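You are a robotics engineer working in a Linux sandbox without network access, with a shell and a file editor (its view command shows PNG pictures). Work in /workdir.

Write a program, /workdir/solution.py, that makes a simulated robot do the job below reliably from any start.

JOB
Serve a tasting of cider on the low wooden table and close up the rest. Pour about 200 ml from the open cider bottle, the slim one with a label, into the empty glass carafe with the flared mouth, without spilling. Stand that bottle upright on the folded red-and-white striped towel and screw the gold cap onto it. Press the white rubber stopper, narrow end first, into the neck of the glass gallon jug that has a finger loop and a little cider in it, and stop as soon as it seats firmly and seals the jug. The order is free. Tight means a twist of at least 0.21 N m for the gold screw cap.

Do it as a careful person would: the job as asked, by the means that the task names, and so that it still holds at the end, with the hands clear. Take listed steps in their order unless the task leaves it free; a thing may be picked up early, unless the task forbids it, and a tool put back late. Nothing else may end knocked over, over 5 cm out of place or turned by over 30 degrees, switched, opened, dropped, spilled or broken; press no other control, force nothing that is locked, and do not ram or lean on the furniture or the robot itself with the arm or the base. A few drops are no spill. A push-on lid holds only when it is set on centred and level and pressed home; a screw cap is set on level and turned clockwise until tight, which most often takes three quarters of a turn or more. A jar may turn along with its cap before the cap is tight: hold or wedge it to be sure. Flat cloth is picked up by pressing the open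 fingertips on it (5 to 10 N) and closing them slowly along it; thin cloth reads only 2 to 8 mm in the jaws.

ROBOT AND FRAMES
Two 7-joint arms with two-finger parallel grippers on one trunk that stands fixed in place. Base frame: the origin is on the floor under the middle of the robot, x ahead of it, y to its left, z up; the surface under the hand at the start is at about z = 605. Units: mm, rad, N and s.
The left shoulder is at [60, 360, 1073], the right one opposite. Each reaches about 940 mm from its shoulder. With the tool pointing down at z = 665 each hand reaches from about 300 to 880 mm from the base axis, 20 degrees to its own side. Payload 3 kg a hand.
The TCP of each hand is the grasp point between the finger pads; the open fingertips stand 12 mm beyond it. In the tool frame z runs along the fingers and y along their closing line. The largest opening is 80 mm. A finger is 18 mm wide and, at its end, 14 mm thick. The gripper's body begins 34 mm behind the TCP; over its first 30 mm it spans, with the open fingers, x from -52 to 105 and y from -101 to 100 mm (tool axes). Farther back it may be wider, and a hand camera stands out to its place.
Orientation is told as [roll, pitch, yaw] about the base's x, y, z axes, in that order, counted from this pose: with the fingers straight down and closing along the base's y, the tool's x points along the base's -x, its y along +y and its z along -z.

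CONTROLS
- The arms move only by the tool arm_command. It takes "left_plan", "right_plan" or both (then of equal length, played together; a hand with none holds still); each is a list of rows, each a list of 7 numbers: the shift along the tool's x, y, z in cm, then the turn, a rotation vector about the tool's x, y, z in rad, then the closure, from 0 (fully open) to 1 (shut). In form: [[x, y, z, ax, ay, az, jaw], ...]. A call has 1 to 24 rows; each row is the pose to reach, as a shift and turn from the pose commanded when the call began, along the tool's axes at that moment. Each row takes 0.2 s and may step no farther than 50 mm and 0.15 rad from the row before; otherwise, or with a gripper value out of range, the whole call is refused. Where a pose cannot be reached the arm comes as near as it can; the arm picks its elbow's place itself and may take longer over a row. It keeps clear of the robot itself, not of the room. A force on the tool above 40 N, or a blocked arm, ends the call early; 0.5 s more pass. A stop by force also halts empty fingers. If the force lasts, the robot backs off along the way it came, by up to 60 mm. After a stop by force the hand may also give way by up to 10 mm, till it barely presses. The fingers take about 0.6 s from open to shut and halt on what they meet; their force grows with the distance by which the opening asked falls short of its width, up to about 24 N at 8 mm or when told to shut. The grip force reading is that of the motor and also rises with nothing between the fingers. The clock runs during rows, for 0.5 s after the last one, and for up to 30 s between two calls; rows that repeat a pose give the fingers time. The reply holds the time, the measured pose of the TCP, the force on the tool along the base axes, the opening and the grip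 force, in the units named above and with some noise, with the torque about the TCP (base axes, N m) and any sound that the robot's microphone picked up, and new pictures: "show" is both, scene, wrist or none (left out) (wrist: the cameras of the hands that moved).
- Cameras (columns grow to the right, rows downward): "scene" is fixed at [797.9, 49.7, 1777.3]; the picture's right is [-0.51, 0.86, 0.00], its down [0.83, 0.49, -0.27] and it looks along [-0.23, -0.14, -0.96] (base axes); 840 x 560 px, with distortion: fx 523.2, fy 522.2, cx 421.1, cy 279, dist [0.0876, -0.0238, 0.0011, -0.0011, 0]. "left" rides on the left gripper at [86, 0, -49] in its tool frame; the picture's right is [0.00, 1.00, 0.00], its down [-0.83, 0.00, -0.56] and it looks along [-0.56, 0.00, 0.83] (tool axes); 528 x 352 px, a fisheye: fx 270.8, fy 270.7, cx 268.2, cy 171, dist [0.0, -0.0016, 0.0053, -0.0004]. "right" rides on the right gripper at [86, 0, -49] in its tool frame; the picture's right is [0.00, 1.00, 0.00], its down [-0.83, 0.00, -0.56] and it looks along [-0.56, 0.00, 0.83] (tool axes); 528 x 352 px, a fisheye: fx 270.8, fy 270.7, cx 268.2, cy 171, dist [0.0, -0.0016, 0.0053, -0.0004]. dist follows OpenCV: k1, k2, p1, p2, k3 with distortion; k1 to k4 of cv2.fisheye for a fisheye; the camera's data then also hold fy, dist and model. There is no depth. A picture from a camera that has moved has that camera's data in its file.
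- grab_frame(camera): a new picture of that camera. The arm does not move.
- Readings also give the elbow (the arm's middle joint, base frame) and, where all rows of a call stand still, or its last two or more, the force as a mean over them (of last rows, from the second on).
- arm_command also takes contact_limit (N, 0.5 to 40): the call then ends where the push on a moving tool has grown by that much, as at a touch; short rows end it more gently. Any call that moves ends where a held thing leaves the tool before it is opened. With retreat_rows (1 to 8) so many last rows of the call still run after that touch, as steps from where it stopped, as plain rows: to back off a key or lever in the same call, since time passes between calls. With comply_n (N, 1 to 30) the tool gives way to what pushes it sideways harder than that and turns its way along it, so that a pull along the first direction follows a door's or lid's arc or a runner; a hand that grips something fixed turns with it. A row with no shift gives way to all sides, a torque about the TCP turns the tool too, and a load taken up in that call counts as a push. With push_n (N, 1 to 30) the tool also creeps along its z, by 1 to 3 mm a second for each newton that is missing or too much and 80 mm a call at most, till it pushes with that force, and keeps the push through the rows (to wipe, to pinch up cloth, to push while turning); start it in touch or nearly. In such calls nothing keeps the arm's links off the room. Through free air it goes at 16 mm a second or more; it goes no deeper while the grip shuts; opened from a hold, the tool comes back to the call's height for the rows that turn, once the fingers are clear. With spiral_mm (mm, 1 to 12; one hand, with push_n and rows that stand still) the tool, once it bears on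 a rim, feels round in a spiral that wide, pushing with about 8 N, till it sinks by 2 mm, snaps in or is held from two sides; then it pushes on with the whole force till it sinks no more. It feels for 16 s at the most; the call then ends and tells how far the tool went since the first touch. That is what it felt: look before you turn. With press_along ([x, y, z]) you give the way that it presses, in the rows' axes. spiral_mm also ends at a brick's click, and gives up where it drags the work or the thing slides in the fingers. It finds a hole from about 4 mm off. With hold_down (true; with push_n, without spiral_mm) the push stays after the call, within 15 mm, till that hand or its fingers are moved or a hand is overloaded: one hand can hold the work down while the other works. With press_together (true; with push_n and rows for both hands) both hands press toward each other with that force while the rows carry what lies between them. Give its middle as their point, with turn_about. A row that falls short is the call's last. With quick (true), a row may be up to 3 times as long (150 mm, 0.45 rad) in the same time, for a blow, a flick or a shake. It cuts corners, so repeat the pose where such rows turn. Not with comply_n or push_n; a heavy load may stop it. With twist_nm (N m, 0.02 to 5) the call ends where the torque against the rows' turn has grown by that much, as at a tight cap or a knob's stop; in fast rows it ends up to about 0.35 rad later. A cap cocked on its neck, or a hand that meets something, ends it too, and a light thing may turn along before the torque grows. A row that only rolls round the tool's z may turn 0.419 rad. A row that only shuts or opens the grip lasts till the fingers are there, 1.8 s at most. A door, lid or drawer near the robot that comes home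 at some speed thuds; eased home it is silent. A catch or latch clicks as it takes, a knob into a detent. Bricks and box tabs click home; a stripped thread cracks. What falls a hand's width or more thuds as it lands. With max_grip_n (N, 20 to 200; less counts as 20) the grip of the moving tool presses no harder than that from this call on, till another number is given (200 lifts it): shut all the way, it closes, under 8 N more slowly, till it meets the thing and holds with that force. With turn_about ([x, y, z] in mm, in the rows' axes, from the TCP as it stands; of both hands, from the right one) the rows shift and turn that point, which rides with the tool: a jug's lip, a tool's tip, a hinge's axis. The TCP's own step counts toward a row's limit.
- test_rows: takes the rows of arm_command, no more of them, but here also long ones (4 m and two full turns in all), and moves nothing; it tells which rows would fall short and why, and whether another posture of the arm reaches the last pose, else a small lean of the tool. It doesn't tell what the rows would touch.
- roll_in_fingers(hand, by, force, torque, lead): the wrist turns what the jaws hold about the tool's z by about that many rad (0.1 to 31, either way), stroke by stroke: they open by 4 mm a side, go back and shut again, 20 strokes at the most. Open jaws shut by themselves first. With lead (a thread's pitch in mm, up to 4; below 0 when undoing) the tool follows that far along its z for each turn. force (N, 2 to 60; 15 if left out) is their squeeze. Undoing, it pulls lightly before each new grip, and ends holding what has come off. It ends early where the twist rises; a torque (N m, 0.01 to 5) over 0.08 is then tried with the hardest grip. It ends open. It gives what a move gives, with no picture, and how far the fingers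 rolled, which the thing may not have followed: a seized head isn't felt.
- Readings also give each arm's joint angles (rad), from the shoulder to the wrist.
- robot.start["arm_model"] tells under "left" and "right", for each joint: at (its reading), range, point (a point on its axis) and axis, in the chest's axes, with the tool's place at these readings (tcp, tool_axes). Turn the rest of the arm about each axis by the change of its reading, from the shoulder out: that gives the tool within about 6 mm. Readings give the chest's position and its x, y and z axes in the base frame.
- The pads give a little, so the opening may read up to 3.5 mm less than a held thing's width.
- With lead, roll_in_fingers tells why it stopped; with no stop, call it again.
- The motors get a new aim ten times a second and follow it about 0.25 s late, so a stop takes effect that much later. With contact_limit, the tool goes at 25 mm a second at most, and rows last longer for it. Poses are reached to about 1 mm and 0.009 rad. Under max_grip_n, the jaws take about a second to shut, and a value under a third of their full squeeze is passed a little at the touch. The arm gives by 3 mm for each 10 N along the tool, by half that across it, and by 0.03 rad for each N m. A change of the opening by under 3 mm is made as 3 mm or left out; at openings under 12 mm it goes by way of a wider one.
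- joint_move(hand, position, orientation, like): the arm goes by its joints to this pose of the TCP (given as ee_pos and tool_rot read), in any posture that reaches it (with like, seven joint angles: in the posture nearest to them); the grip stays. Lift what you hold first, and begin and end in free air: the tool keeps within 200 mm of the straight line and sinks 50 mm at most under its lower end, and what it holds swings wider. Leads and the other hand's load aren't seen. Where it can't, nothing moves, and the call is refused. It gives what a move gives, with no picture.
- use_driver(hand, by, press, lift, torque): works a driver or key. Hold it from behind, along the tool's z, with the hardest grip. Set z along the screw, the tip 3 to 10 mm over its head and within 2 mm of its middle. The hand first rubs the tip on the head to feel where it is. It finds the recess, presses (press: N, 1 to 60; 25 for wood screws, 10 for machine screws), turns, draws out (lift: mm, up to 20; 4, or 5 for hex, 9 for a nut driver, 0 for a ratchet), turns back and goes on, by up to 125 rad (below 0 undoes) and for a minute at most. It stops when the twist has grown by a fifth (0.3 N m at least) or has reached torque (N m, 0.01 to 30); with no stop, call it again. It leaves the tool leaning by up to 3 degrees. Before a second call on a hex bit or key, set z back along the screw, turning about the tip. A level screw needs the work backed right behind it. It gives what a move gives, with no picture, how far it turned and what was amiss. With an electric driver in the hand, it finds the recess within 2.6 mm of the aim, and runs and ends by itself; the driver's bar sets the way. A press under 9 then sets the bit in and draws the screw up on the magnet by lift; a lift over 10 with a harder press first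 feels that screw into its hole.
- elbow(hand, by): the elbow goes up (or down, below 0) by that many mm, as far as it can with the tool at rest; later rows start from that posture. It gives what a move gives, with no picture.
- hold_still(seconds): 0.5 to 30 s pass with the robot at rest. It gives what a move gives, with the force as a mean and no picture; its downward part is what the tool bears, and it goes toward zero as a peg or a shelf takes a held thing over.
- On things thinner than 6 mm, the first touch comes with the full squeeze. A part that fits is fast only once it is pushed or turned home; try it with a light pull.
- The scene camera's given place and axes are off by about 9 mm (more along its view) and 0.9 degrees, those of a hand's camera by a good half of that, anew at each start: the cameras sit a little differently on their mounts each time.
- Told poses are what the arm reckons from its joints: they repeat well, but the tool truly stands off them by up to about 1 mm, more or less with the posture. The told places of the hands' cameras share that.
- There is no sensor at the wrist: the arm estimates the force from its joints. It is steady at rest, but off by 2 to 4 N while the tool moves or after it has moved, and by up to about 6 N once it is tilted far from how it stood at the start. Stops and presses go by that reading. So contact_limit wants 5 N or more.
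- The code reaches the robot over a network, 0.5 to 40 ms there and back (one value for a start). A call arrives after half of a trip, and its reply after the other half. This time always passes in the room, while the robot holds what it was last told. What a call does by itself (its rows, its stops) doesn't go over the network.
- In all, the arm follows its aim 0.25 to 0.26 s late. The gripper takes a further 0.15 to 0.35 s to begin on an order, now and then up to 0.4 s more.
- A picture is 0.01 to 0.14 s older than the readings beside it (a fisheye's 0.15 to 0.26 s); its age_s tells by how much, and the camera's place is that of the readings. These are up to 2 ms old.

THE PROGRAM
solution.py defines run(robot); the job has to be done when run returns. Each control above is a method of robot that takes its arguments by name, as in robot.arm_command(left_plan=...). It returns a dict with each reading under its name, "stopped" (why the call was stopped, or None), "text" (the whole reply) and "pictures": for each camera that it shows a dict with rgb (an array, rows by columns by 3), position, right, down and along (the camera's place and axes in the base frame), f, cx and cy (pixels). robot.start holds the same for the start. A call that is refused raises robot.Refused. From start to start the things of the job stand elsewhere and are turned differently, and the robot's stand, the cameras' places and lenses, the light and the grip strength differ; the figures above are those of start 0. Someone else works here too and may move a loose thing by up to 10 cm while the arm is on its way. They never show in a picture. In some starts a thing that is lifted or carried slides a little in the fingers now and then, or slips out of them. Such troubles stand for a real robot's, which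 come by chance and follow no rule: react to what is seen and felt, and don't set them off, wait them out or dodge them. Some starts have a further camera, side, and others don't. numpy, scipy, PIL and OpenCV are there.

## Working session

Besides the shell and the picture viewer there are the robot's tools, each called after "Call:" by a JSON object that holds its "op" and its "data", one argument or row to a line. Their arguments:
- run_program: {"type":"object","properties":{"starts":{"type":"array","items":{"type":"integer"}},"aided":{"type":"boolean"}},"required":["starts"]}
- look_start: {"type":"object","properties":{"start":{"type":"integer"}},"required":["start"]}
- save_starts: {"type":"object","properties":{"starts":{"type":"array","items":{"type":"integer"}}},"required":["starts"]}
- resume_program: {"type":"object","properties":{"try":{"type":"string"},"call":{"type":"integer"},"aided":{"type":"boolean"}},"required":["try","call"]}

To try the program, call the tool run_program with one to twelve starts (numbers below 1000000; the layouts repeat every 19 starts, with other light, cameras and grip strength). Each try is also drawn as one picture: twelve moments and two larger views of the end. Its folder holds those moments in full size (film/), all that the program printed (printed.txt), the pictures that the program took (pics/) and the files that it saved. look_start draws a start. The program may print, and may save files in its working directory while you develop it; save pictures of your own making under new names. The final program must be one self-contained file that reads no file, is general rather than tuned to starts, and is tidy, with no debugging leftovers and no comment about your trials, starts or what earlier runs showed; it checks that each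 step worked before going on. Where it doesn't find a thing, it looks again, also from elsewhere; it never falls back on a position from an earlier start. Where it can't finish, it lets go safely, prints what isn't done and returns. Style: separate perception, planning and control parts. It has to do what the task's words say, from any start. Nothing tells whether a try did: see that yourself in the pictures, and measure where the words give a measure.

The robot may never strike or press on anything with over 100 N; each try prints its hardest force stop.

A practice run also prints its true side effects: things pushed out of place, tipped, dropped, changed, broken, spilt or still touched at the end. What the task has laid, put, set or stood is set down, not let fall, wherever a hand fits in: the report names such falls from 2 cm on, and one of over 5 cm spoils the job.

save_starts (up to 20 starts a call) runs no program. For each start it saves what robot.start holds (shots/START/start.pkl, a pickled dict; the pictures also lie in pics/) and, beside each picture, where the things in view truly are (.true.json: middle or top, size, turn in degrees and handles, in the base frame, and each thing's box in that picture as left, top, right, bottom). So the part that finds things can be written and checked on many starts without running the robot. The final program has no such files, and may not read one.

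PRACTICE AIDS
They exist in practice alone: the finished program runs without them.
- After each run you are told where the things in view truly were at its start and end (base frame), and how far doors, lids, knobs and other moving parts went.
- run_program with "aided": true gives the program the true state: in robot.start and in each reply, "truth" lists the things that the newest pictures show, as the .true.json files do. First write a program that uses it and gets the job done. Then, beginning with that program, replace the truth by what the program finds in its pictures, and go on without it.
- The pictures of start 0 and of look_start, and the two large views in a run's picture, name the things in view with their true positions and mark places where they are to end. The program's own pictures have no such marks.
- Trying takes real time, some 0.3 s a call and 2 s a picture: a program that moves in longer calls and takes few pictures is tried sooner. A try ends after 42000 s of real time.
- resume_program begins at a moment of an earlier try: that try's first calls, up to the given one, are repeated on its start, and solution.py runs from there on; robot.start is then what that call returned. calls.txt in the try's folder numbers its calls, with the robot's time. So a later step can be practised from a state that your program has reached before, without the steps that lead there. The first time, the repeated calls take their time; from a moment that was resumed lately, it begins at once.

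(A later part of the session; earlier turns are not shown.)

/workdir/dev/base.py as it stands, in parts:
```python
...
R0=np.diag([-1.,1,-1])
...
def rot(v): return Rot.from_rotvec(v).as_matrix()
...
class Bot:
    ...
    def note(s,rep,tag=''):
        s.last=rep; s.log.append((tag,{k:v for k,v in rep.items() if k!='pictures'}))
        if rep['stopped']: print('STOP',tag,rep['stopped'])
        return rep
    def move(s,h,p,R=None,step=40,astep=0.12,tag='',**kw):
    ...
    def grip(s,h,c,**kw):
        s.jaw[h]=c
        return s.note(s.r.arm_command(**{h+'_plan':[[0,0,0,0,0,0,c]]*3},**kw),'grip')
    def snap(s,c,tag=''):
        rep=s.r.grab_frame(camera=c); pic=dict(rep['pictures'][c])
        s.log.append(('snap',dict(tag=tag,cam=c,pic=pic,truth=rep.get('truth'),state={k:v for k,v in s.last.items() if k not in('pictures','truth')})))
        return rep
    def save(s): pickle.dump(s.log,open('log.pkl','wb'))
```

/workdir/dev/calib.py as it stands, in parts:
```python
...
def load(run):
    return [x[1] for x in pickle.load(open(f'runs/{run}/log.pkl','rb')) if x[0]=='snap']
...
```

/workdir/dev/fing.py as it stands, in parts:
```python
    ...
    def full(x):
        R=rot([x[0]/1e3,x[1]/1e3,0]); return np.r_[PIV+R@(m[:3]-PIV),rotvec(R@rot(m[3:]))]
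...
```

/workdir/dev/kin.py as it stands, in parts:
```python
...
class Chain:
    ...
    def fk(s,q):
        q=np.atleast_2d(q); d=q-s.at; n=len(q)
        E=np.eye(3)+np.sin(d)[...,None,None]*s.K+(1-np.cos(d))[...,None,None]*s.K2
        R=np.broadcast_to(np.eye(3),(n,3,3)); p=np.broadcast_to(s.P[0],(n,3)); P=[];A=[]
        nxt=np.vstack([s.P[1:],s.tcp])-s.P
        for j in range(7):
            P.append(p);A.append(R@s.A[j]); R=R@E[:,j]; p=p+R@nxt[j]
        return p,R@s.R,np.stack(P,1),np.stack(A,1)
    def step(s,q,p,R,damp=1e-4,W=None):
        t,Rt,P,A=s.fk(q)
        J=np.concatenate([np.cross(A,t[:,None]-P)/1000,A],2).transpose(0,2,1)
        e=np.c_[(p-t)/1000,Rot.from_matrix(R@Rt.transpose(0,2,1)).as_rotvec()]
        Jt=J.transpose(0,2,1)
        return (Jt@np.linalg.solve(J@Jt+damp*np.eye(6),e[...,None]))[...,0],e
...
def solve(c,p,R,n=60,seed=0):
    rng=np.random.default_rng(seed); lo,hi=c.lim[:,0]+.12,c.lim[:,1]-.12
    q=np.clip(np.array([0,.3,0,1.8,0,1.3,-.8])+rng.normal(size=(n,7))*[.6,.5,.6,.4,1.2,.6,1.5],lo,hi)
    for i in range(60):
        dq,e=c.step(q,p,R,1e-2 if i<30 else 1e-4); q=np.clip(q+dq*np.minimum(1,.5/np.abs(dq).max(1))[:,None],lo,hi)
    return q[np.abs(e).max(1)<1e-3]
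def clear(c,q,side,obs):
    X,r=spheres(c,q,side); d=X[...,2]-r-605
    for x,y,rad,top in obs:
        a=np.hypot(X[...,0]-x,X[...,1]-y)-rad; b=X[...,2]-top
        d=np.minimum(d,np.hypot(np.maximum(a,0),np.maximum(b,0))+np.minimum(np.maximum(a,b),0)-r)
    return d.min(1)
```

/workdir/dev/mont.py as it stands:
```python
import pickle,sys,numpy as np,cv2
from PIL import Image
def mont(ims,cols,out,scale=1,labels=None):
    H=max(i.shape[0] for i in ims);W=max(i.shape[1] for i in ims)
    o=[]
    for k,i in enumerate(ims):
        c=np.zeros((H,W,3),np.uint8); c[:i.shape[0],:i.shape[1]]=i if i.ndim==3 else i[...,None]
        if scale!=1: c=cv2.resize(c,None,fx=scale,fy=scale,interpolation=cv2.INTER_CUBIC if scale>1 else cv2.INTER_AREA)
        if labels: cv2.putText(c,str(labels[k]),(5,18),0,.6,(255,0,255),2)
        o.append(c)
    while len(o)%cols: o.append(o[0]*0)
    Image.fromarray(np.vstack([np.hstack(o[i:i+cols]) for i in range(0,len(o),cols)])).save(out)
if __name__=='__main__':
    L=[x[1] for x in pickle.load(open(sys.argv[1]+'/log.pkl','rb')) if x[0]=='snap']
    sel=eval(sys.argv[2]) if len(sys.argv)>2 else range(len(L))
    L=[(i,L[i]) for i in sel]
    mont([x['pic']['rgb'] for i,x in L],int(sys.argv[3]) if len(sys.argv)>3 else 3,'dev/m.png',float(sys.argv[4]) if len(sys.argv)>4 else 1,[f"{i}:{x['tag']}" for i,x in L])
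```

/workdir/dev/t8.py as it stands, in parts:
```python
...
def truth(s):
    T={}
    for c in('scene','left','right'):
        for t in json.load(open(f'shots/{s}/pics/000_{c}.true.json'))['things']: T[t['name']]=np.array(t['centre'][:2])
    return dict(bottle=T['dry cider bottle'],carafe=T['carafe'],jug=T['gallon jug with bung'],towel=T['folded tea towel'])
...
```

View /workdir/dev/m.png

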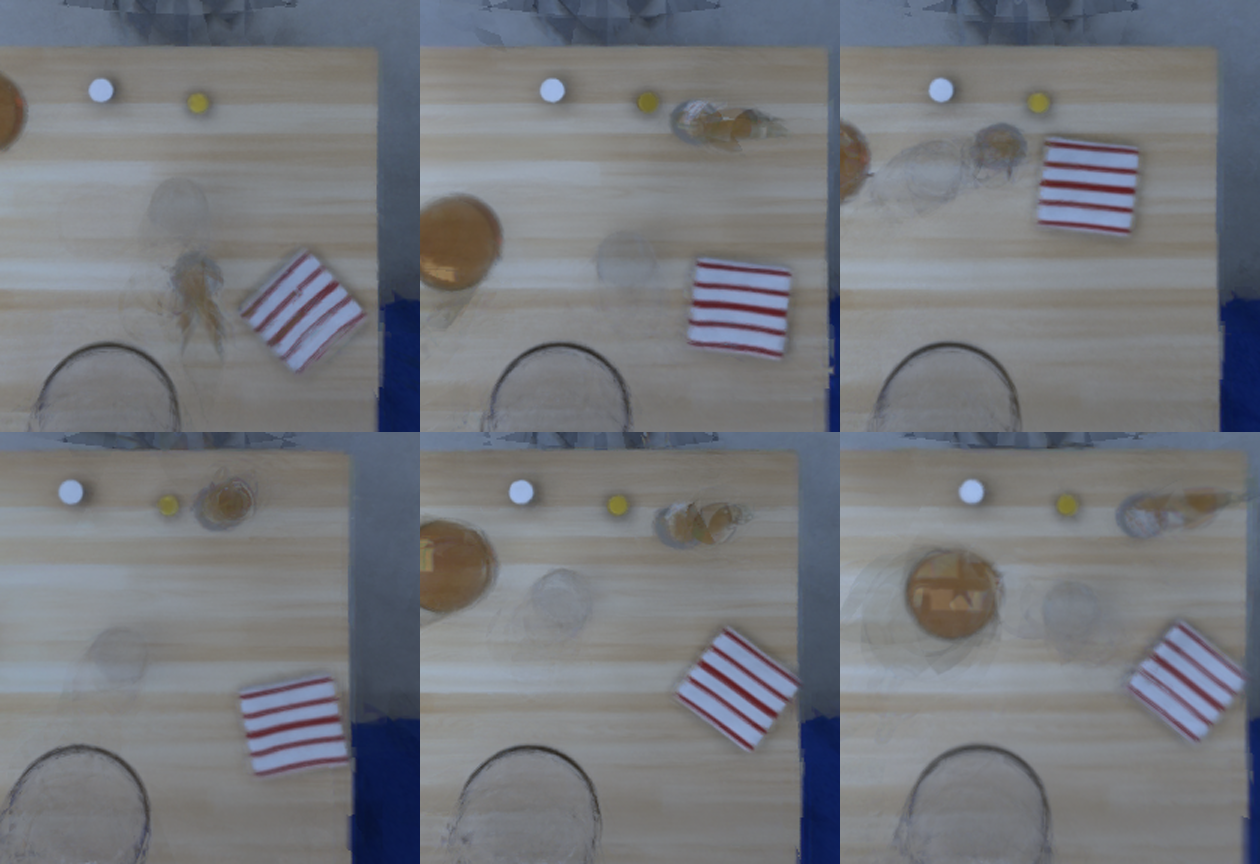

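```bash
cd /workdir && python3 -c "
import pickle;o=pickle.load(open('dev/det.pkl','rb'));print([(k,v) for k,v in o.items() if k[0] in(16,18)])"
(cat dev/base.py; cat <<'E'
def run(robot):
    b=Bot(robot); h='right'; A=np.array
    def rd(tag,rep=None):
        r=b.note(robot.hold_still(seconds=0.6)); print(tag,r[h+'_ee_pos'],r[h+'_wrist_force'],r[h+'_ft_torque'],r[h+'_grip_width'],r[h+'_grip_force'],[l for l in (rep or r)['text'].split('\n') if not l.startswith(('left','right','chest','clock'))])
    b.move('left',A([400,480,1150.]),R0)
    b.move(h,A([430,-130,1000.]),R0); b.move(h,A([430,-130,730.]),R0); r=b.snap(h,'above')
    T={t['name']:t for t in r['truth']}; bu=A(T['rubber bung']['centre']); print(T['rubber bung'])
    R9=rot([0,0,np.pi/2])@R0
    b.move(h,A([bu[0],bu[1],680]),R9);b.move(h,A([bu[0],bu[1],632]),R9,step=15); b.move(h,A([bu[0],bu[1],632]),R9); b.grip(h,1.); rd('g1'); b.snap(h,'g1'); b.grip(h,0.)
    b.move(h,A([bu[0],bu[1],632]),R0); b.move(h,A([bu[0],bu[1],632]),R0); b.snap(h,'open'); b.grip(h,1.); rd('g2'); b.snap(h,'g2')
    b.move(h,A([bu[0],bu[1],1000]),R0); rd('lifted'); b.snap(h,'lift')
    ju=A([654.8,-216.5])
    b.move(h,A([*ju,1000]),R0); b.snap(h,'j1'); b.move(h,A([*ju,950]),R0,step=15);b.move(h,A([*ju,950]),R0); rd('over'); b.snap(h,'j2')
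    rep=b.move(h,A([*ju,915]),R0,step=2,contact_limit=6); rd('touch',rep); b.snap(h,'touch')
    rep=b.grip(h,0.); rd('open',rep); b.snap(h,'rel')
    b.move(h,A([*ju,970]),R0); r=b.snap(h,'up'); print([t for t in r['truth'] if 'bung' in t['name']]); b.grip(h,1.); b.move(h,A([*ju,952]),R0); rd('free')
    rep=b.move(h,A([*ju,925]),R0,step=1.5,contact_limit=5); rd('touch2',rep)
    for i in range(16):
        rep=b.note(robot.arm_command(right_plan=[[0,0,.1,0,0,0,1]])); rd(f'p{i}',rep)
        if abs(b.last['right_wrist_force'][2])>32: break
    b.move(h,A([*ju,990]),R0); b.grip(h,0.); r=b.snap(h,'end'); print([t for t in r['truth'] if 'bung' in t['name']])
    b.save()
E
) > solution.py
```

```text
[((16, 'bottle'), array([574.  , 239.25])), ((16, 'carafe'), array([565.75, -33.75])), ((16, 'jug'), array([ 654.75, -216.5 ])), ((16, 'carboy'), array([ 994.75, -143.25])), ((18, 'bottle'), array([560.25, 206.5 ])), ((18, 'carafe'), array([626.5 ,   8.25])), ((18, 'jug'), array([ 625. , -305.5])), ((18, 'carboy'), array([ 927.25, -144.  ]))]
```

Call:
{"op": "run_program", "data": {
  "starts": [16],
  "aided": true
}}

```text
start 16: the program ran to its end; ended at 75 s after 74 calls; force stops 0; side effects: none; picture: runs/007_start16/film.png
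truly, at the start (base frame, mm): dry cider bottle middle [573.0, 240.0, 745.0], turned 146.0 degrees; carafe middle [566.0, -33.0, 730.0], turned -166.0 degrees; folded tea towel middle [754.0, 259.0, 613.0], turned -105.0 degrees; gallon jug with bung middle [656.0, -215.0, 757.0], turned 163.0 degrees
truly, at the end (base frame, mm): dry cider bottle middle [573.0, 240.0, 745.0], turned 146.0 degrees; carafe middle [566.0, -33.0, 730.0], turned -166.0 degrees; folded tea towel middle [754.0, 259.0, 613.0], turned -105.0 degrees; gallon jug with bung middle [656.0, -215.0, 757.0], turned 163.0 degrees; rubber bung middle [659.0, -214.0, 920.0], turned -91.0 degrees; receiving carboy middle [967.0, -119.0, 819.0], turned -63.0 degrees
as much as was asked; the commanded pose now lies on the row's line, as far along as the tool got"]
open [654.7, -216.2, 936.1] [-0.3, -0.4, 1.2] [0.01, 0.06, -0.03] 79.5 0.1 []
[{'name': 'gallon jug with bung', 'centre': [656.0, -215.0, 757.0], 'size': [160.0, 156.0, 305.0], 'yaw': 163.0, 'tilt': 0, 'foot_top_z': [605.0, 910.0]}, {'name': 'rubber bung', 'centre': [659.0, -214.0, 920.0], 'size': [40.0, 39.0, 34.0], 'yaw': -89.0, 'tilt': 21, 'foot_top_z': [895.0, 945.0]}]
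free [655.0, -216.4, 954.5] [-1.9, -0.8, 7.8] [-0.09, 0.18, -0.05] 0.0 17.9 []
STOP  stopped in row 3 (right hand): the force on the tool changed by as much as was asked; the commanded pose now lies on the row's line, as far along as the tool got
touch2 [655.1, -216.5, 954.6] [0.4, 0.6, 1.2] [-0.07, 0.12, -0.05] 0.0 18.0 ["stopped in row 3 (right hand): the force on the tool changed by as much as was asked; the commanded pose now lies on the row's line, as far along as the tool got"]
p0 [654.4, -216.6, 954.7] [1.4, 0.4, 3.9] [-0.07, 0.15, -0.08] 0.0 17.6 []
p1 [654.8, -216.7, 954.5] [1.3, 0.4, 4.9] [-0.03, 0.12, -0.11] 0.0 17.8 []
p2 [654.9, -216.7, 954.5] [-0.9, -0.2, 7.2] [-0.03, 0.19, -0.13] 0.0 17.9 []
p3 [654.9, -216.8, 954.4] [-1.8, -0.4, 9.1] [-0.02, 0.2, -0.15] 0.0 18.4 []
p4 [655.0, -216.9, 954.4] [-2.3, -0.6, 10.8] [-0.05, 0.24, -0.15] 0.0 18.1 []
p5 [654.9, -216.7, 954.4] [0.2, -0.1, 12.0] [-0.04, 0.22, -0.15] 0.0 18.1 []
p6 [655.0, -216.9, 954.3] [-3.7, -1.2, 14.4] [-0.06, 0.27, -0.17] 0.0 18.8 []
p7 [654.9, -216.4, 954.5] [-2.5, -1.9, 16.2] [-0.1, 0.22, -0.19] 0.0 18.6 []
p8 [655.0, -216.7, 954.3] [-5.1, -1.7, 17.9] [-0.08, 0.28, -0.17] 0.0 17.6 []
p9 [655.0, -216.7, 954.3] [-2.6, -1.2, 19.4] [-0.07, 0.29, -0.18] 0.0 18.2 []
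p10 [655.0, -216.7, 954.3] [-3.3, -1.4, 21.3] [-0.09, 0.29, -0.19] 0.0 18.0 []
p11 [655.0, -216.7, 954.2] [-3.9, -1.6, 23.1] [-0.1, 0.3, -0.19] 0.0 18.0 []
p12 [655.0, -216.7, 954.2] [-4.5, -1.9, 24.8] [-0.09, 0.34, -0.2] 0.0 18.0 []
p13 [655.1, -216.8, 954.2] [-5.0, -2.2, 26.7] [-0.1, 0.37, -0.2] 0.0 17.5 []
p14 [655.1, -216.9, 954.1] [-6.0, -2.4, 28.7] [-0.11, 0.39, -0.21] 0.0 18.1 []
p15 [655.1, -217.0, 954.1] [-6.4, -2.4, 30.3] [-0.1, 0.41, -0.23] 0.0 17.6 []
[{'name': 'gallon jug with bung', 'centre': [656.0, -215.0, 757.0], 'size': [160.0, 156.0, 305.0], 'yaw': 163.0, 'tilt': 0, 'foot_top_z': [605.0, 910.0]}, {'name': 'rubber bung', 'centre': [659.0, -214.0, 920.0], 'size': [40.0, 39.0, 34.0], 'yaw': -91.0, 'tilt': 21, 'foot_top_z': [895.0, 945.0]}]
```

```bash
cd /workdir && head -9 runs/007_start16/printed.txt | cut -c1-260; python3 dev/mont.py runs/007_start16 "[0,1,2,3,5,6,7,8,10]"
```

```text
{'name': 'rubber bung', 'centre': [430.0, -130.0, 622.0], 'size': [40.0, 39.0, 34.0], 'yaw': -90.0, 'tilt': 0, 'foot_top_z': [605.0, 638.0]}
g1 [430.1, -129.9, 631.7] [-0.3, -0.6, 0.4] [0.1, -0.04, -0.15] 38.5 23.3 []
g2 [430.4, -130.3, 631.3] [-0.4, 0.8, 0.4] [-0.21, -0.02, 0.0] 39.2 23.0 []
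lifted [430.0, -131.1, 1000.1] [-0.3, -0.3, -0.1] [-0.03, -0.02, 0.05] 39.2 22.9 []
over [655.1, -216.3, 950.4] [0.4, -0.2, 1.2] [-0.05, 0.04, -0.07] 39.2 22.6 []
STOP  stopped in row 10 (right hand): the force on the tool changed by as much as was asked; the commanded pose now lies on the row's line, as far along as the tool got
touch [654.7, -216.2, 936.1] [-0.5, -0.4, 1.5] [0.0, 0.06, -0.03] 39.2 22.7 ["stopped in row 10 (right hand): the force on the tool changed by as much as was asked; the commanded pose now lies on the row's line, as far along as the tool got"]
open [654.7, -216.2, 936.1] [-0.3, -0.4, 1.2] [0.01, 0.06, -0.03] 79.5 0.1 []
[{'name': 'gallon jug with bung', 'centre': [656.0, -215.0, 757.0], 'size': [160.0, 156.0, 305.0], 'yaw': 163.0, 'tilt': 0, 'foot_top_z': [605.0, 910.0]}, {'name': 'rubber bung', 'centre': [659.0, -214.0, 920.0], 'size': [40.0, 39.0, 34.0], 'yaw': -89.0, 'tilt
```

View /workdir/dev/m.png

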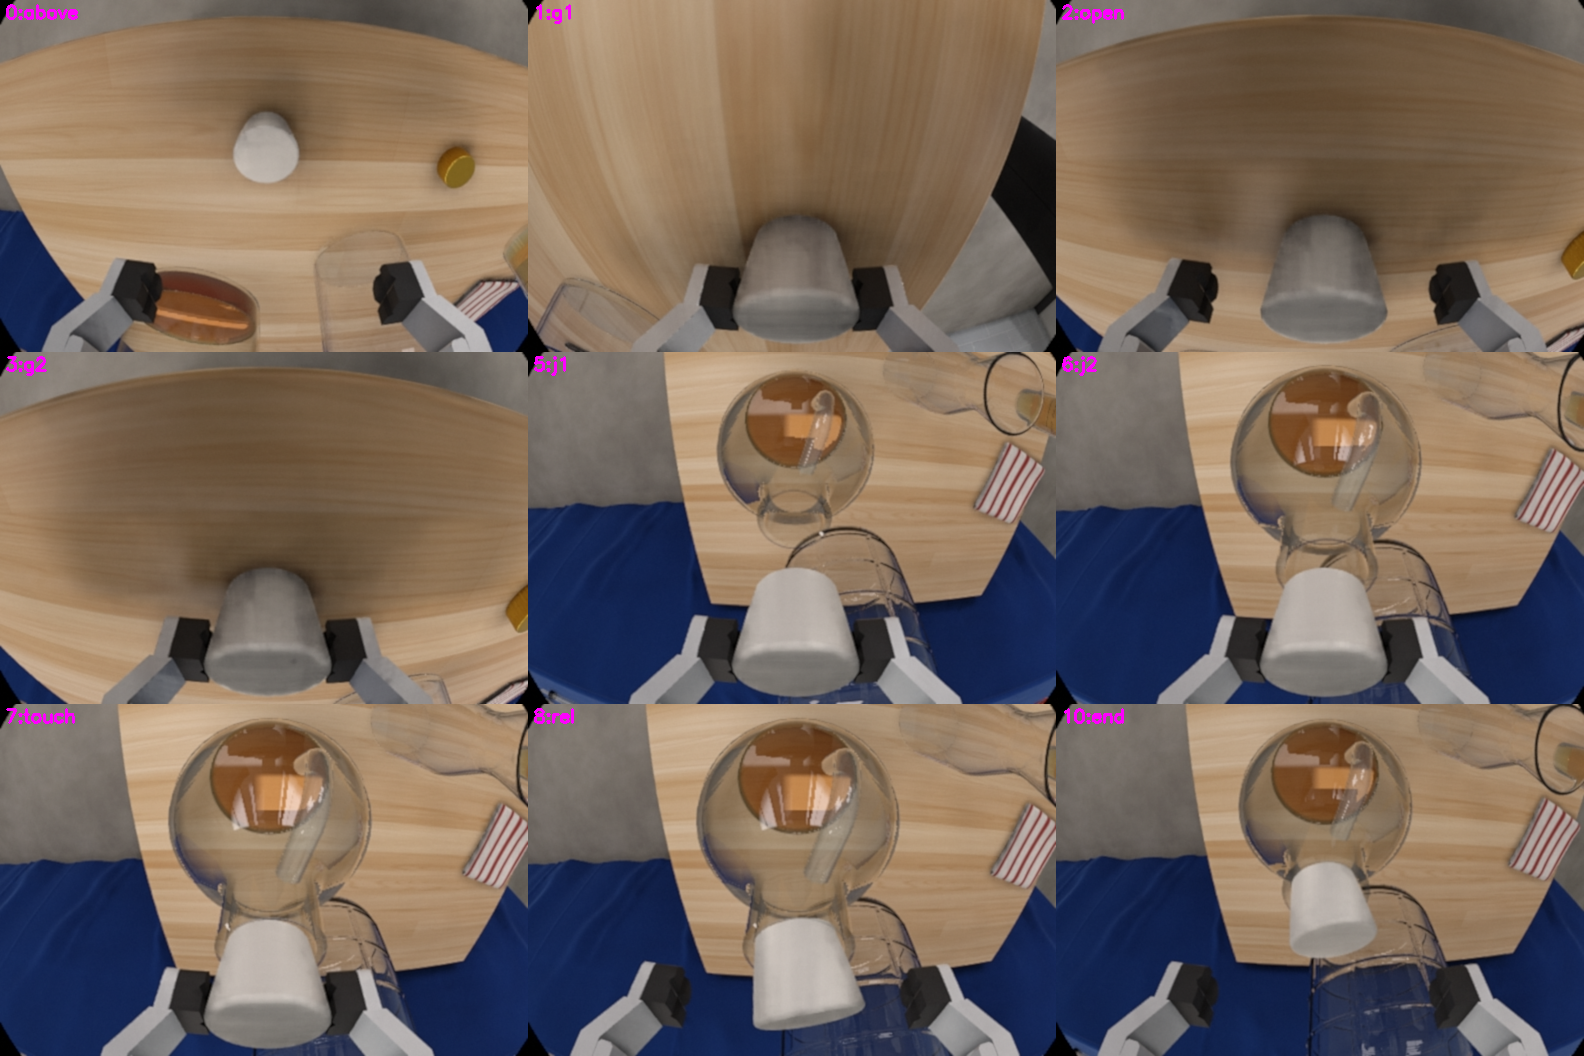

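```bash
cd /workdir && (cat dev/base.py; cat <<'E'
def run(robot):
    b=Bot(robot); h='right'; A=np.array
    def rd(tag,rep=None):
        r=b.note(robot.hold_still(seconds=0.6)); print(tag,r[h+'_ee_pos'],r[h+'_wrist_force'],r[h+'_grip_width'],[l[:100] for l in (rep or r)['text'].split('\n') if not l.startswith(('left','right','chest','clock','stopped in'))])
    def tr():
        r=b.snap(h,'tr'); print([(t['centre'],t['tilt'],t['foot_top_z']) for t in r['truth'] if 'rubber' in t['name']])
    b.move('left',A([400,480,1150.]),R0)
    b.move(h,A([430,-130,1000.]),R0); b.move(h,A([430,-130,730.]),R0); bu=[430,-130]
    b.move(h,A([bu[0],bu[1],634]),R0,step=15); b.move(h,A([bu[0],bu[1],634]),R0); b.grip(h,1.); rd('g2')
    b.move(h,A([bu[0],bu[1],1000]),R0)
    ju=A([657.9,-215.6])
    for a in(-1.5,1.5,0):
        b.move(h,A([*ju,1000]),rot([0,0,a])@R0); rd('v'); b.snap(h,'jv')
    b.move(h,A([*ju,950]),R0,step=15);b.move(h,A([*ju,950]),R0); rd('over')
    rep=b.move(h,A([*ju,905]),R0,step=2,contact_limit=5); rd('touch',rep); tr()
    for i in range(18):
        rep=b.note(robot.arm_command(right_plan=[[0,0,.1,0,0,0,1]])); rd(f'p{i}',rep)
        if abs(b.last['right_wrist_force'][2])>18: break
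    tr(); rep=b.grip(h,0.); rd('open',rep)
    b.move(h,A([*ju,965]),R0); tr(); b.grip(h,1.); 
    rep=b.move(h,A([*ju,915]),R0,step=2,contact_limit=5); rd('touch2',rep)
    for i in range(16):
        rep=b.note(robot.arm_command(right_plan=[[0,0,.15,0,0,0,1]])); rd(f'p{i}',rep)
        if abs(b.last['right_wrist_force'][2])>32: break
    b.move(h,A([*ju,990]),R0); b.grip(h,0.); tr()
    b.save()
E
) > solution.py
```

```text
(no output)
```

Call:
{"op": "run_program", "data": {
  "starts": [16],
  "aided": true
}}

```text
start 16: the program ran to its end; ended at 93 s after 87 calls; force stops 0; side effects: none; picture: runs/008_start16/film.png
truly, at the start (base frame, mm): dry cider bottle middle [573.0, 240.0, 745.0], turned 146.0 degrees; carafe middle [566.0, -33.0, 730.0], turned -166.0 degrees; folded tea towel middle [754.0, 259.0, 613.0], turned -105.0 degrees; gallon jug with bung middle [656.0, -215.0, 757.0], turned 163.0 degrees
truly, at the end (base frame, mm): dry cider bottle middle [573.0, 240.0, 745.0], turned 146.0 degrees; carafe middle [566.0, -33.0, 730.0], turned -166.0 degrees; folded tea towel middle [754.0, 259.0, 613.0], turned -105.0 degrees; gallon jug with bung middle [656.0, -215.0, 757.0], turned 163.0 degrees; rubber bung middle [656.0, -215.0, 914.0], turned -96.0 degrees; receiving carboy middle [967.0, -119.0, 819.0], turned -63.0 degrees
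g2 [429.9, -129.4, 633.8] [-0.1, 0.7, 0.6] 38.1 []
v [658.1, -214.5, 1001.3] [-0.8, 0.0, 1.4] 38.1 []
v [658.0, -215.2, 1000.4] [0.4, -0.1, -1.8] 38.1 []
v [657.6, -216.3, 999.5] [0.2, -1.1, -0.5] 38.1 []
over [658.0, -215.5, 950.4] [-0.8, -0.8, -0.1] 38.1 []
STOP  stopped in row 8 (right hand): the force on the tool changed by as much as was asked; the commanded pose now lies on the row's line, as far along as the tool got
touch [657.7, -215.4, 938.3] [-1.3, 0.2, 0.4] 38.1 []
[([658.0, -216.0, 927.0], 1, [910.0, 944.0])]
p0 [657.7, -215.4, 938.3] [-1.6, 0.1, 3.1] 38.1 []
p1 [657.7, -215.4, 938.3] [-2.3, -0.2, 4.9] 38.1 []
p2 [657.7, -215.4, 938.2] [-3.3, -0.5, 6.8] 38.1 []
p3 [657.6, -215.4, 938.2] [-4.1, -0.6, 8.7] 38.1 []
p4 [657.5, -215.4, 938.1] [-4.7, -0.7, 10.5] 38.1 []
p5 [657.5, -215.5, 938.1] [-5.5, -1.0, 12.4] 38.1 []
p6 [657.4, -215.5, 938.0] [-6.2, -1.3, 14.3] 38.1 []
p7 [657.2, -215.5, 937.9] [-7.1, -1.4, 16.1] 38.1 []
p8 [657.2, -215.4, 937.8] [-7.1, -1.3, 16.0] 38.1 []
p9 [657.6, -215.2, 937.8] [-8.7, -0.8, 18.1] 38.1 []
[([658.0, -215.0, 926.0], 2, [908.0, 944.0])]
open [658.4, -215.5, 938.0] [-1.0, 1.0, -0.4] 79.9 []
[([653.0, -214.0, 921.0], 26, [896.0, 946.0])]
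STOP  stopped in row 3 (right hand): the force on the tool changed by as much as was asked; the commanded pose now lies on the row's line, as far along as the tool got
touch2 [657.7, -215.2, 955.6] [-1.7, -0.2, 0.3] 0.0 []
p0 [657.8, -215.2, 955.4] [-1.2, 0.0, 2.8] 0.0 []
p1 [657.8, -215.2, 955.4] [-2.7, -0.5, 6.8] 0.0 []
p2 [658.0, -215.2, 955.3] [-3.3, -0.7, 8.6] 0.0 []
p3 [658.0, -215.2, 955.3] [-1.5, -0.8, 9.8] 0.0 []
p4 [658.1, -215.3, 955.2] [-2.9, -1.4, 13.3] 0.0 []
p5 [658.4, -216.2, 955.0] [-3.4, -3.2, 15.0] 0.0 []
p6 [659.5, -215.1, 954.4] [-0.5, -1.7, 16.2] 0.0 []
p7 [657.4, -215.1, 942.7] [0.7, -0.2, -0.4] 0.0 []
p8 [657.5, -215.1, 942.2] [0.8, 0.0, 0.2] 0.0 []
p9 [657.5, -215.2, 942.4] [-0.5, -0.4, 3.8] 0.0 []
p10 [657.5, -215.2, 942.4] [-1.1, -0.4, 5.7] 0.0 []
p11 [657.6, -215.1, 942.3] [-1.9, -0.5, 7.5] 0.0 []
p12 [657.6, -215.2, 942.3] [-3.5, -1.0, 11.3] 0.0 []
p13 [657.6, -215.1, 942.3] [-4.1, -1.1, 13.2] 0.0 []
p14 [657.7, -215.1, 942.3] [-5.4, -1.5, 17.0] 0.0 []
p15 [657.7, -215.1, 942.3] [-6.0, -1.7, 18.7] 0.0 []
[([656.0, -215.0, 914.0], 0, [897.0, 930.0])]
```

```bash
cd /workdir && head -24 runs/008_start16/printed.txt | cut -c1-160
```

```text
g2 [429.9, -129.4, 633.8] [-0.1, 0.7, 0.6] 38.1 []
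v [658.1, -214.5, 1001.3] [-0.8, 0.0, 1.4] 38.1 []
v [658.0, -215.2, 1000.4] [0.4, -0.1, -1.8] 38.1 []
v [657.6, -216.3, 999.5] [0.2, -1.1, -0.5] 38.1 []
over [658.0, -215.5, 950.4] [-0.8, -0.8, -0.1] 38.1 []
STOP  stopped in row 8 (right hand): the force on the tool changed by as much as was asked; the commanded pose now lies on the row's line, as far along as the t
touch [657.7, -215.4, 938.3] [-1.3, 0.2, 0.4] 38.1 []
[([658.0, -216.0, 927.0], 1, [910.0, 944.0])]
p0 [657.7, -215.4, 938.3] [-1.6, 0.1, 3.1] 38.1 []
p1 [657.7, -215.4, 938.3] [-2.3, -0.2, 4.9] 38.1 []
p2 [657.7, -215.4, 938.2] [-3.3, -0.5, 6.8] 38.1 []
p3 [657.6, -215.4, 938.2] [-4.1, -0.6, 8.7] 38.1 []
p4 [657.5, -215.4, 938.1] [-4.7, -0.7, 10.5] 38.1 []
p5 [657.5, -215.5, 938.1] [-5.5, -1.0, 12.4] 38.1 []
p6 [657.4, -215.5, 938.0] [-6.2, -1.3, 14.3] 38.1 []
p7 [657.2, -215.5, 937.9] [-7.1, -1.4, 16.1] 38.1 []
p8 [657.2, -215.4, 937.8] [-7.1, -1.3, 16.0] 38.1 []
p9 [657.6, -215.2, 937.8] [-8.7, -0.8, 18.1] 38.1 []
[([658.0, -215.0, 926.0], 2, [908.0, 944.0])]
open [658.4, -215.5, 938.0] [-1.0, 1.0, -0.4] 79.9 []
[([653.0, -214.0, 921.0], 26, [896.0, 946.0])]
STOP  stopped in row 3 (right hand): the force on the tool changed by as much as was asked; the commanded pose now lies on the row's line, as far along as the t
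touch2 [657.7, -215.2, 955.6] [-1.7, -0.2, 0.3] 0.0 []
p0 [657.8, -215.2, 955.4] [-1.2, 0.0, 2.8] 0.0 []
```

```bash
cd /workdir && sed -i 's/657.9,-215.6/656,-215/; s/range(18)/range(24)/; s/>18: break/>22: break/; s/range(16)/range(24)/; s/>32: break/>35: break/' solution.py && sed -i "s/\[0,0,.15,0,0,0,1\]/[0,0,.2,0,0,0,1]/" solution.py
```

```text
(no output)
```

Call:
{"op": "run_program", "data": {
  "starts": [16],
  "aided": true
}}

```text
start 16: the program ran to its end; ended at 107 s after 99 calls; force stops 1, the hardest at 40 N; side effects: none; picture: runs/009_start16/film.png
truly, at the start (base frame, mm): dry cider bottle middle [573.0, 240.0, 745.0], turned 146.0 degrees; carafe middle [566.0, -33.0, 730.0], turned -166.0 degrees; folded tea towel middle [754.0, 259.0, 613.0], turned -105.0 degrees; gallon jug with bung middle [656.0, -215.0, 757.0], turned 163.0 degrees
truly, at the end (base frame, mm): dry cider bottle middle [573.0, 240.0, 745.0], turned 146.0 degrees; carafe middle [566.0, -33.0, 730.0], turned -166.0 degrees; folded tea towel middle [754.0, 259.0, 613.0], turned -105.0 degrees; gallon jug with bung middle [656.0, -215.0, 757.0], turned 163.0 degrees; rubber bung middle [656.0, -215.0, 914.0], turned -90.0 degrees; receiving carboy middle [967.0, -119.0, 819.0], turned -63.0 degrees
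[]
p3 [655.9, -214.8, 926.6] [-3.4, -1.0, 8.4] 38.1 []
p4 [655.9, -214.8, 926.6] [-4.3, -1.3, 10.2] 38.1 []
p5 [655.9, -214.8, 926.5] [-4.9, -1.4, 12.1] 38.1 []
p6 [656.0, -214.8, 926.5] [-5.6, -1.8, 14.1] 38.1 []
p7 [656.0, -214.9, 926.4] [-6.4, -1.9, 15.9] 38.1 []
p8 [656.1, -214.9, 926.4] [-7.1, -2.1, 17.8] 38.1 []
p9 [656.1, -215.0, 926.3] [-6.8, -2.0, 17.8] 38.1 []
p10 [656.0, -215.1, 925.3] [-4.8, -1.9, 17.8] 38.1 ['heard: snap']
p11 [656.0, -215.1, 925.3] [-8.2, -2.1, 20.5] 38.1 []
p12 [656.0, -215.1, 925.2] [-8.4, -2.1, 22.1] 38.1 []
[([656.0, -215.0, 914.0], 0, [897.0, 931.0])]
open [655.9, -215.1, 925.2] [-0.7, 0.4, -0.1] 79.9 []
[([656.0, -215.0, 914.0], 0, [897.0, 930.0])]
STOP  stopped in row 8 (right hand): the force on the tool changed by as much as was asked; the commanded pose now lies on the row's line, as far along as the tool got
touch2 [655.9, -214.5, 942.2] [-0.1, 0.5, 0.9] 0.0 []
p0 [655.9, -214.5, 942.1] [-1.5, 0.2, 4.4] 0.0 []
p1 [655.9, -214.5, 942.1] [-2.8, 0.0, 8.2] 0.0 []
p2 [656.0, -214.5, 942.1] [-4.2, -0.6, 12.0] 0.0 []
p3 [656.0, -214.5, 942.1] [-5.8, -1.0, 15.9] 0.0 []
p4 [656.0, -214.5, 942.1] [-7.2, -1.4, 19.5] 0.0 []
p5 [655.9, -214.5, 942.1] [-8.5, -1.8, 23.5] 0.0 []
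p6 [656.0, -214.5, 942.1] [-9.7, -2.2, 27.3] 0.0 []
p7 [656.3, -214.4, 942.2] [-10.6, -2.5, 30.8] 0.0 []
p8 [656.6, -214.7, 942.3] [-11.5, -2.6, 34.4] 0.0 []
STOP  stopped in row 1 (right hand): the force on the tool passed its limit at 40 N (the readings are from after the stop); the commanded pose is now the measured one
p9 [657.8, -214.9, 942.3] [-1.0, 0.4, 4.1] 0.7 ['stops so far: 1, the hardest at 40 N']
p10 [657.7, -214.9, 942.3] [-0.2, 0.6, 7.5] 0.7 ['stops so far: 1, the hardest at 40 N']
p11 [657.7, -214.9, 942.3] [-1.4, 0.1, 11.4] 0.7 ['stops so far: 1, the hardest at 40 N']
p12 [657.7, -214.9, 942.2] [-2.7, -0.2, 15.1] 0.7 ['stops so far: 1, the hardest at 40 N']
p13 [657.7, -214.9, 942.2] [-3.9, -0.7, 18.8] 0.7 ['stops so far: 1, the hardest at 40 N']
p14 [657.7, -214.9, 942.2] [-5.4, -0.9, 22.5] 0.7 ['stops so far: 1, the hardest at 40 N']
p15 [657.7, -214.9, 942.2] [-6.5, -1.6, 26.4] 0.7 ['stops so far: 1, the hardest at 40 N']
p16 [657.7, -214.9, 942.2] [-8.0, -1.7, 30.2] 0.7 ['stops so far: 1, the hardest at 40 N']
p17 [657.6, -214.8, 942.2] [-9.4, -2.1, 34.1] 0.7 ['stops so far: 1, the hardest at 40 N']
p18 [657.6, -214.8, 942.2] [-11.1, -2.6, 37.8] 0.7 ['stops so far: 1, the hardest at 40 N']
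[([656.0, -215.0, 914.0], 0, [897.0, 930.0])]
```

```bash
cd /workdir
cat > dev/plan0.py <<'E'
import sys; sys.path.insert(0,'dev')
from kin import *
import kin, json
np.set_printoptions(precision=2,suppress=True,linewidth=200)
det=pickle.load(open('dev/det.pkl','rb'))
def side(yaw,roll=0.):
    yaw,roll=np.broadcast_arrays(np.atleast_1d(yaw),roll); z=np.c_[np.cos(yaw),np.sin(yaw),0*yaw]; x=np.tile([0,0,-1.],(len(yaw),1))
    return np.stack([x,np.cross(z,x),z],-1)@Rot.from_rotvec(roll[:,None]*[0,0,1]).as_matrix()
def follow(c,q,way,obs,sd,held=False):
    cl=np.full(len(q),1e3); mg=np.full(len(q),9.)
    for p,R in way:
        p0,Ra,_,_=c.fk(q); p=np.broadcast_to(p,p0.shape); w=Rot.from_matrix(Ra.transpose(0,2,1)@R).as_rotvec()
        n=int(max(np.linalg.norm(p-p0,axis=1).max()/30,np.linalg.norm(w,axis=1).max()/.12))+1
        for k in np.arange(1,n+1)/n:
            Rk=Ra@Rot.from_rotvec(w*k).as_matrix(); q0=q
            for _ in range(2): dq,e=c.step(q,p0+(p-p0)*k,Rk); q=q+dq
            cl=np.minimum(cl,clear(c,q,sd,obs)); m=np.minimum(q-c.lim[:,0],c.lim[:,1]-q); m[:,3]=np.minimum(m[:,3],q[:,3]-.55)
            mg=np.minimum(mg,m.min(1)); mg[(np.abs(e).max(1)>5e-3)|(np.abs(q-q0).max(1)>.5)]=-1
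    return q,cl,mg
from t8 import truth
if __name__=='__main__':
  for s in range(19):
    st=pickle.load(open(f'shots/{s}/start.pkl','rb')); c=Chain(st,'left'); T=truth(s); cb=det[s,'carboy']+[-22,22]
    obs=[(*T['carafe'],49,855),(*T['jug'],80,910),(*cb,125,1040),(-600,0,790,745)]
    yaw=np.radians(np.arange(-170,91,10.)); bo=np.r_[T['bottle'],735]
    out=''
    for flip in(0,np.pi):
        R=side(yaw,flip); pre=bo-70*R[:,:,2]; hov=pre*[1,1,0]+[0,0,1050]
        if flip==0:
            q=np.tile([0,-.4,0,2.3,0,1.25,0],(len(yaw),1)); q,cl,mg=follow(c,q,[(hov,R),(pre,R),(bo,R),(bo+[0,0,60],R)],obs,-1)
            out+='cart '+''.join('#' if a>10 and b>.15 else '.' if b>.15 else ' ' for a,b in zip(cl,mg))+'|'
        t=''
        for i in range(len(yaw)):
            Q=solve(c,bo,R[i],30)
            if not len(Q): t+=' '; continue
            q,cl,mg=follow(c,Q,[(pre[i],R[i]),(pre[i]+[0,0,200],R[i])],obs,-1); t+='#' if ((cl>10)&(mg>.15)).any() else '.' if (mg>.15).any() else ' '
        out+=t+'|'
    print(f'{s:2d}',out,T['bottle'],flush=True)
E
time python3 dev/plan0.py
```

```text
 0 cart         #                  |        ##....  ...        |        ##....  ......     | [743.  27.]
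 1 cart     ...#                   |    ..######   ###         |    ..#######  ######..    | [569. -49.]
 2 cart   #####  #                 |  ##########      ....#####|  ##########      ....#####| [483. 158.]
 3 cart            #               |     ##########  ####      |     ##########   #######..| [610. 247.]
 4 cart           #                |    ###########   ####     |    ###########   ########.| [562. 260.]
 5 cart #####  #                   |##########         .....##.|##########         .....##.| [370. 182.]
 6 cart    #####                   |   #########   ...         |   ##########  ........    | [522. -32.]
 7 cart    #####                   |   ##########    ...       |   ##########    ..........| [528. 143.]
 8 cart    ##### #                 |   ##########     ..#      |   ##########     ..#######| [524. 179.]
 9 cart ####### #                  |##########       ......####|##########       ......####| [406.  62.]
10 cart  ###### ##                 | ###########       ...##...| ###########       ...##...| [468. 199.]
11 cart ####### #                  |###########       .....##..|###########       .....##..| [436. 132.]
12 cart      .#                    |     ########   ###        |     #########  ########   | [600.  53.]
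13 cart .#####  #                  |.##########         ...###.|.##########         ...###.| [419. 205.]
14 cart ####### #                  |###########       .....####|###########       .....####| [429. 114.]
15 cart           #                |     ##########   ####     |     ###########  #######..| [583. 283.]
16 cart           #                |    ###########  ####      |    ###########  #######...| [573. 240.]
17 cart ..####                     |..#######          .....##.|..#######          .....##.| [352. 158.]
18 cart     #     #                |    ###########  ####      |    ###########  ######....| [560. 209.]
real	0m22.838s
user	0m22.808s
sys	0m0.059s
```

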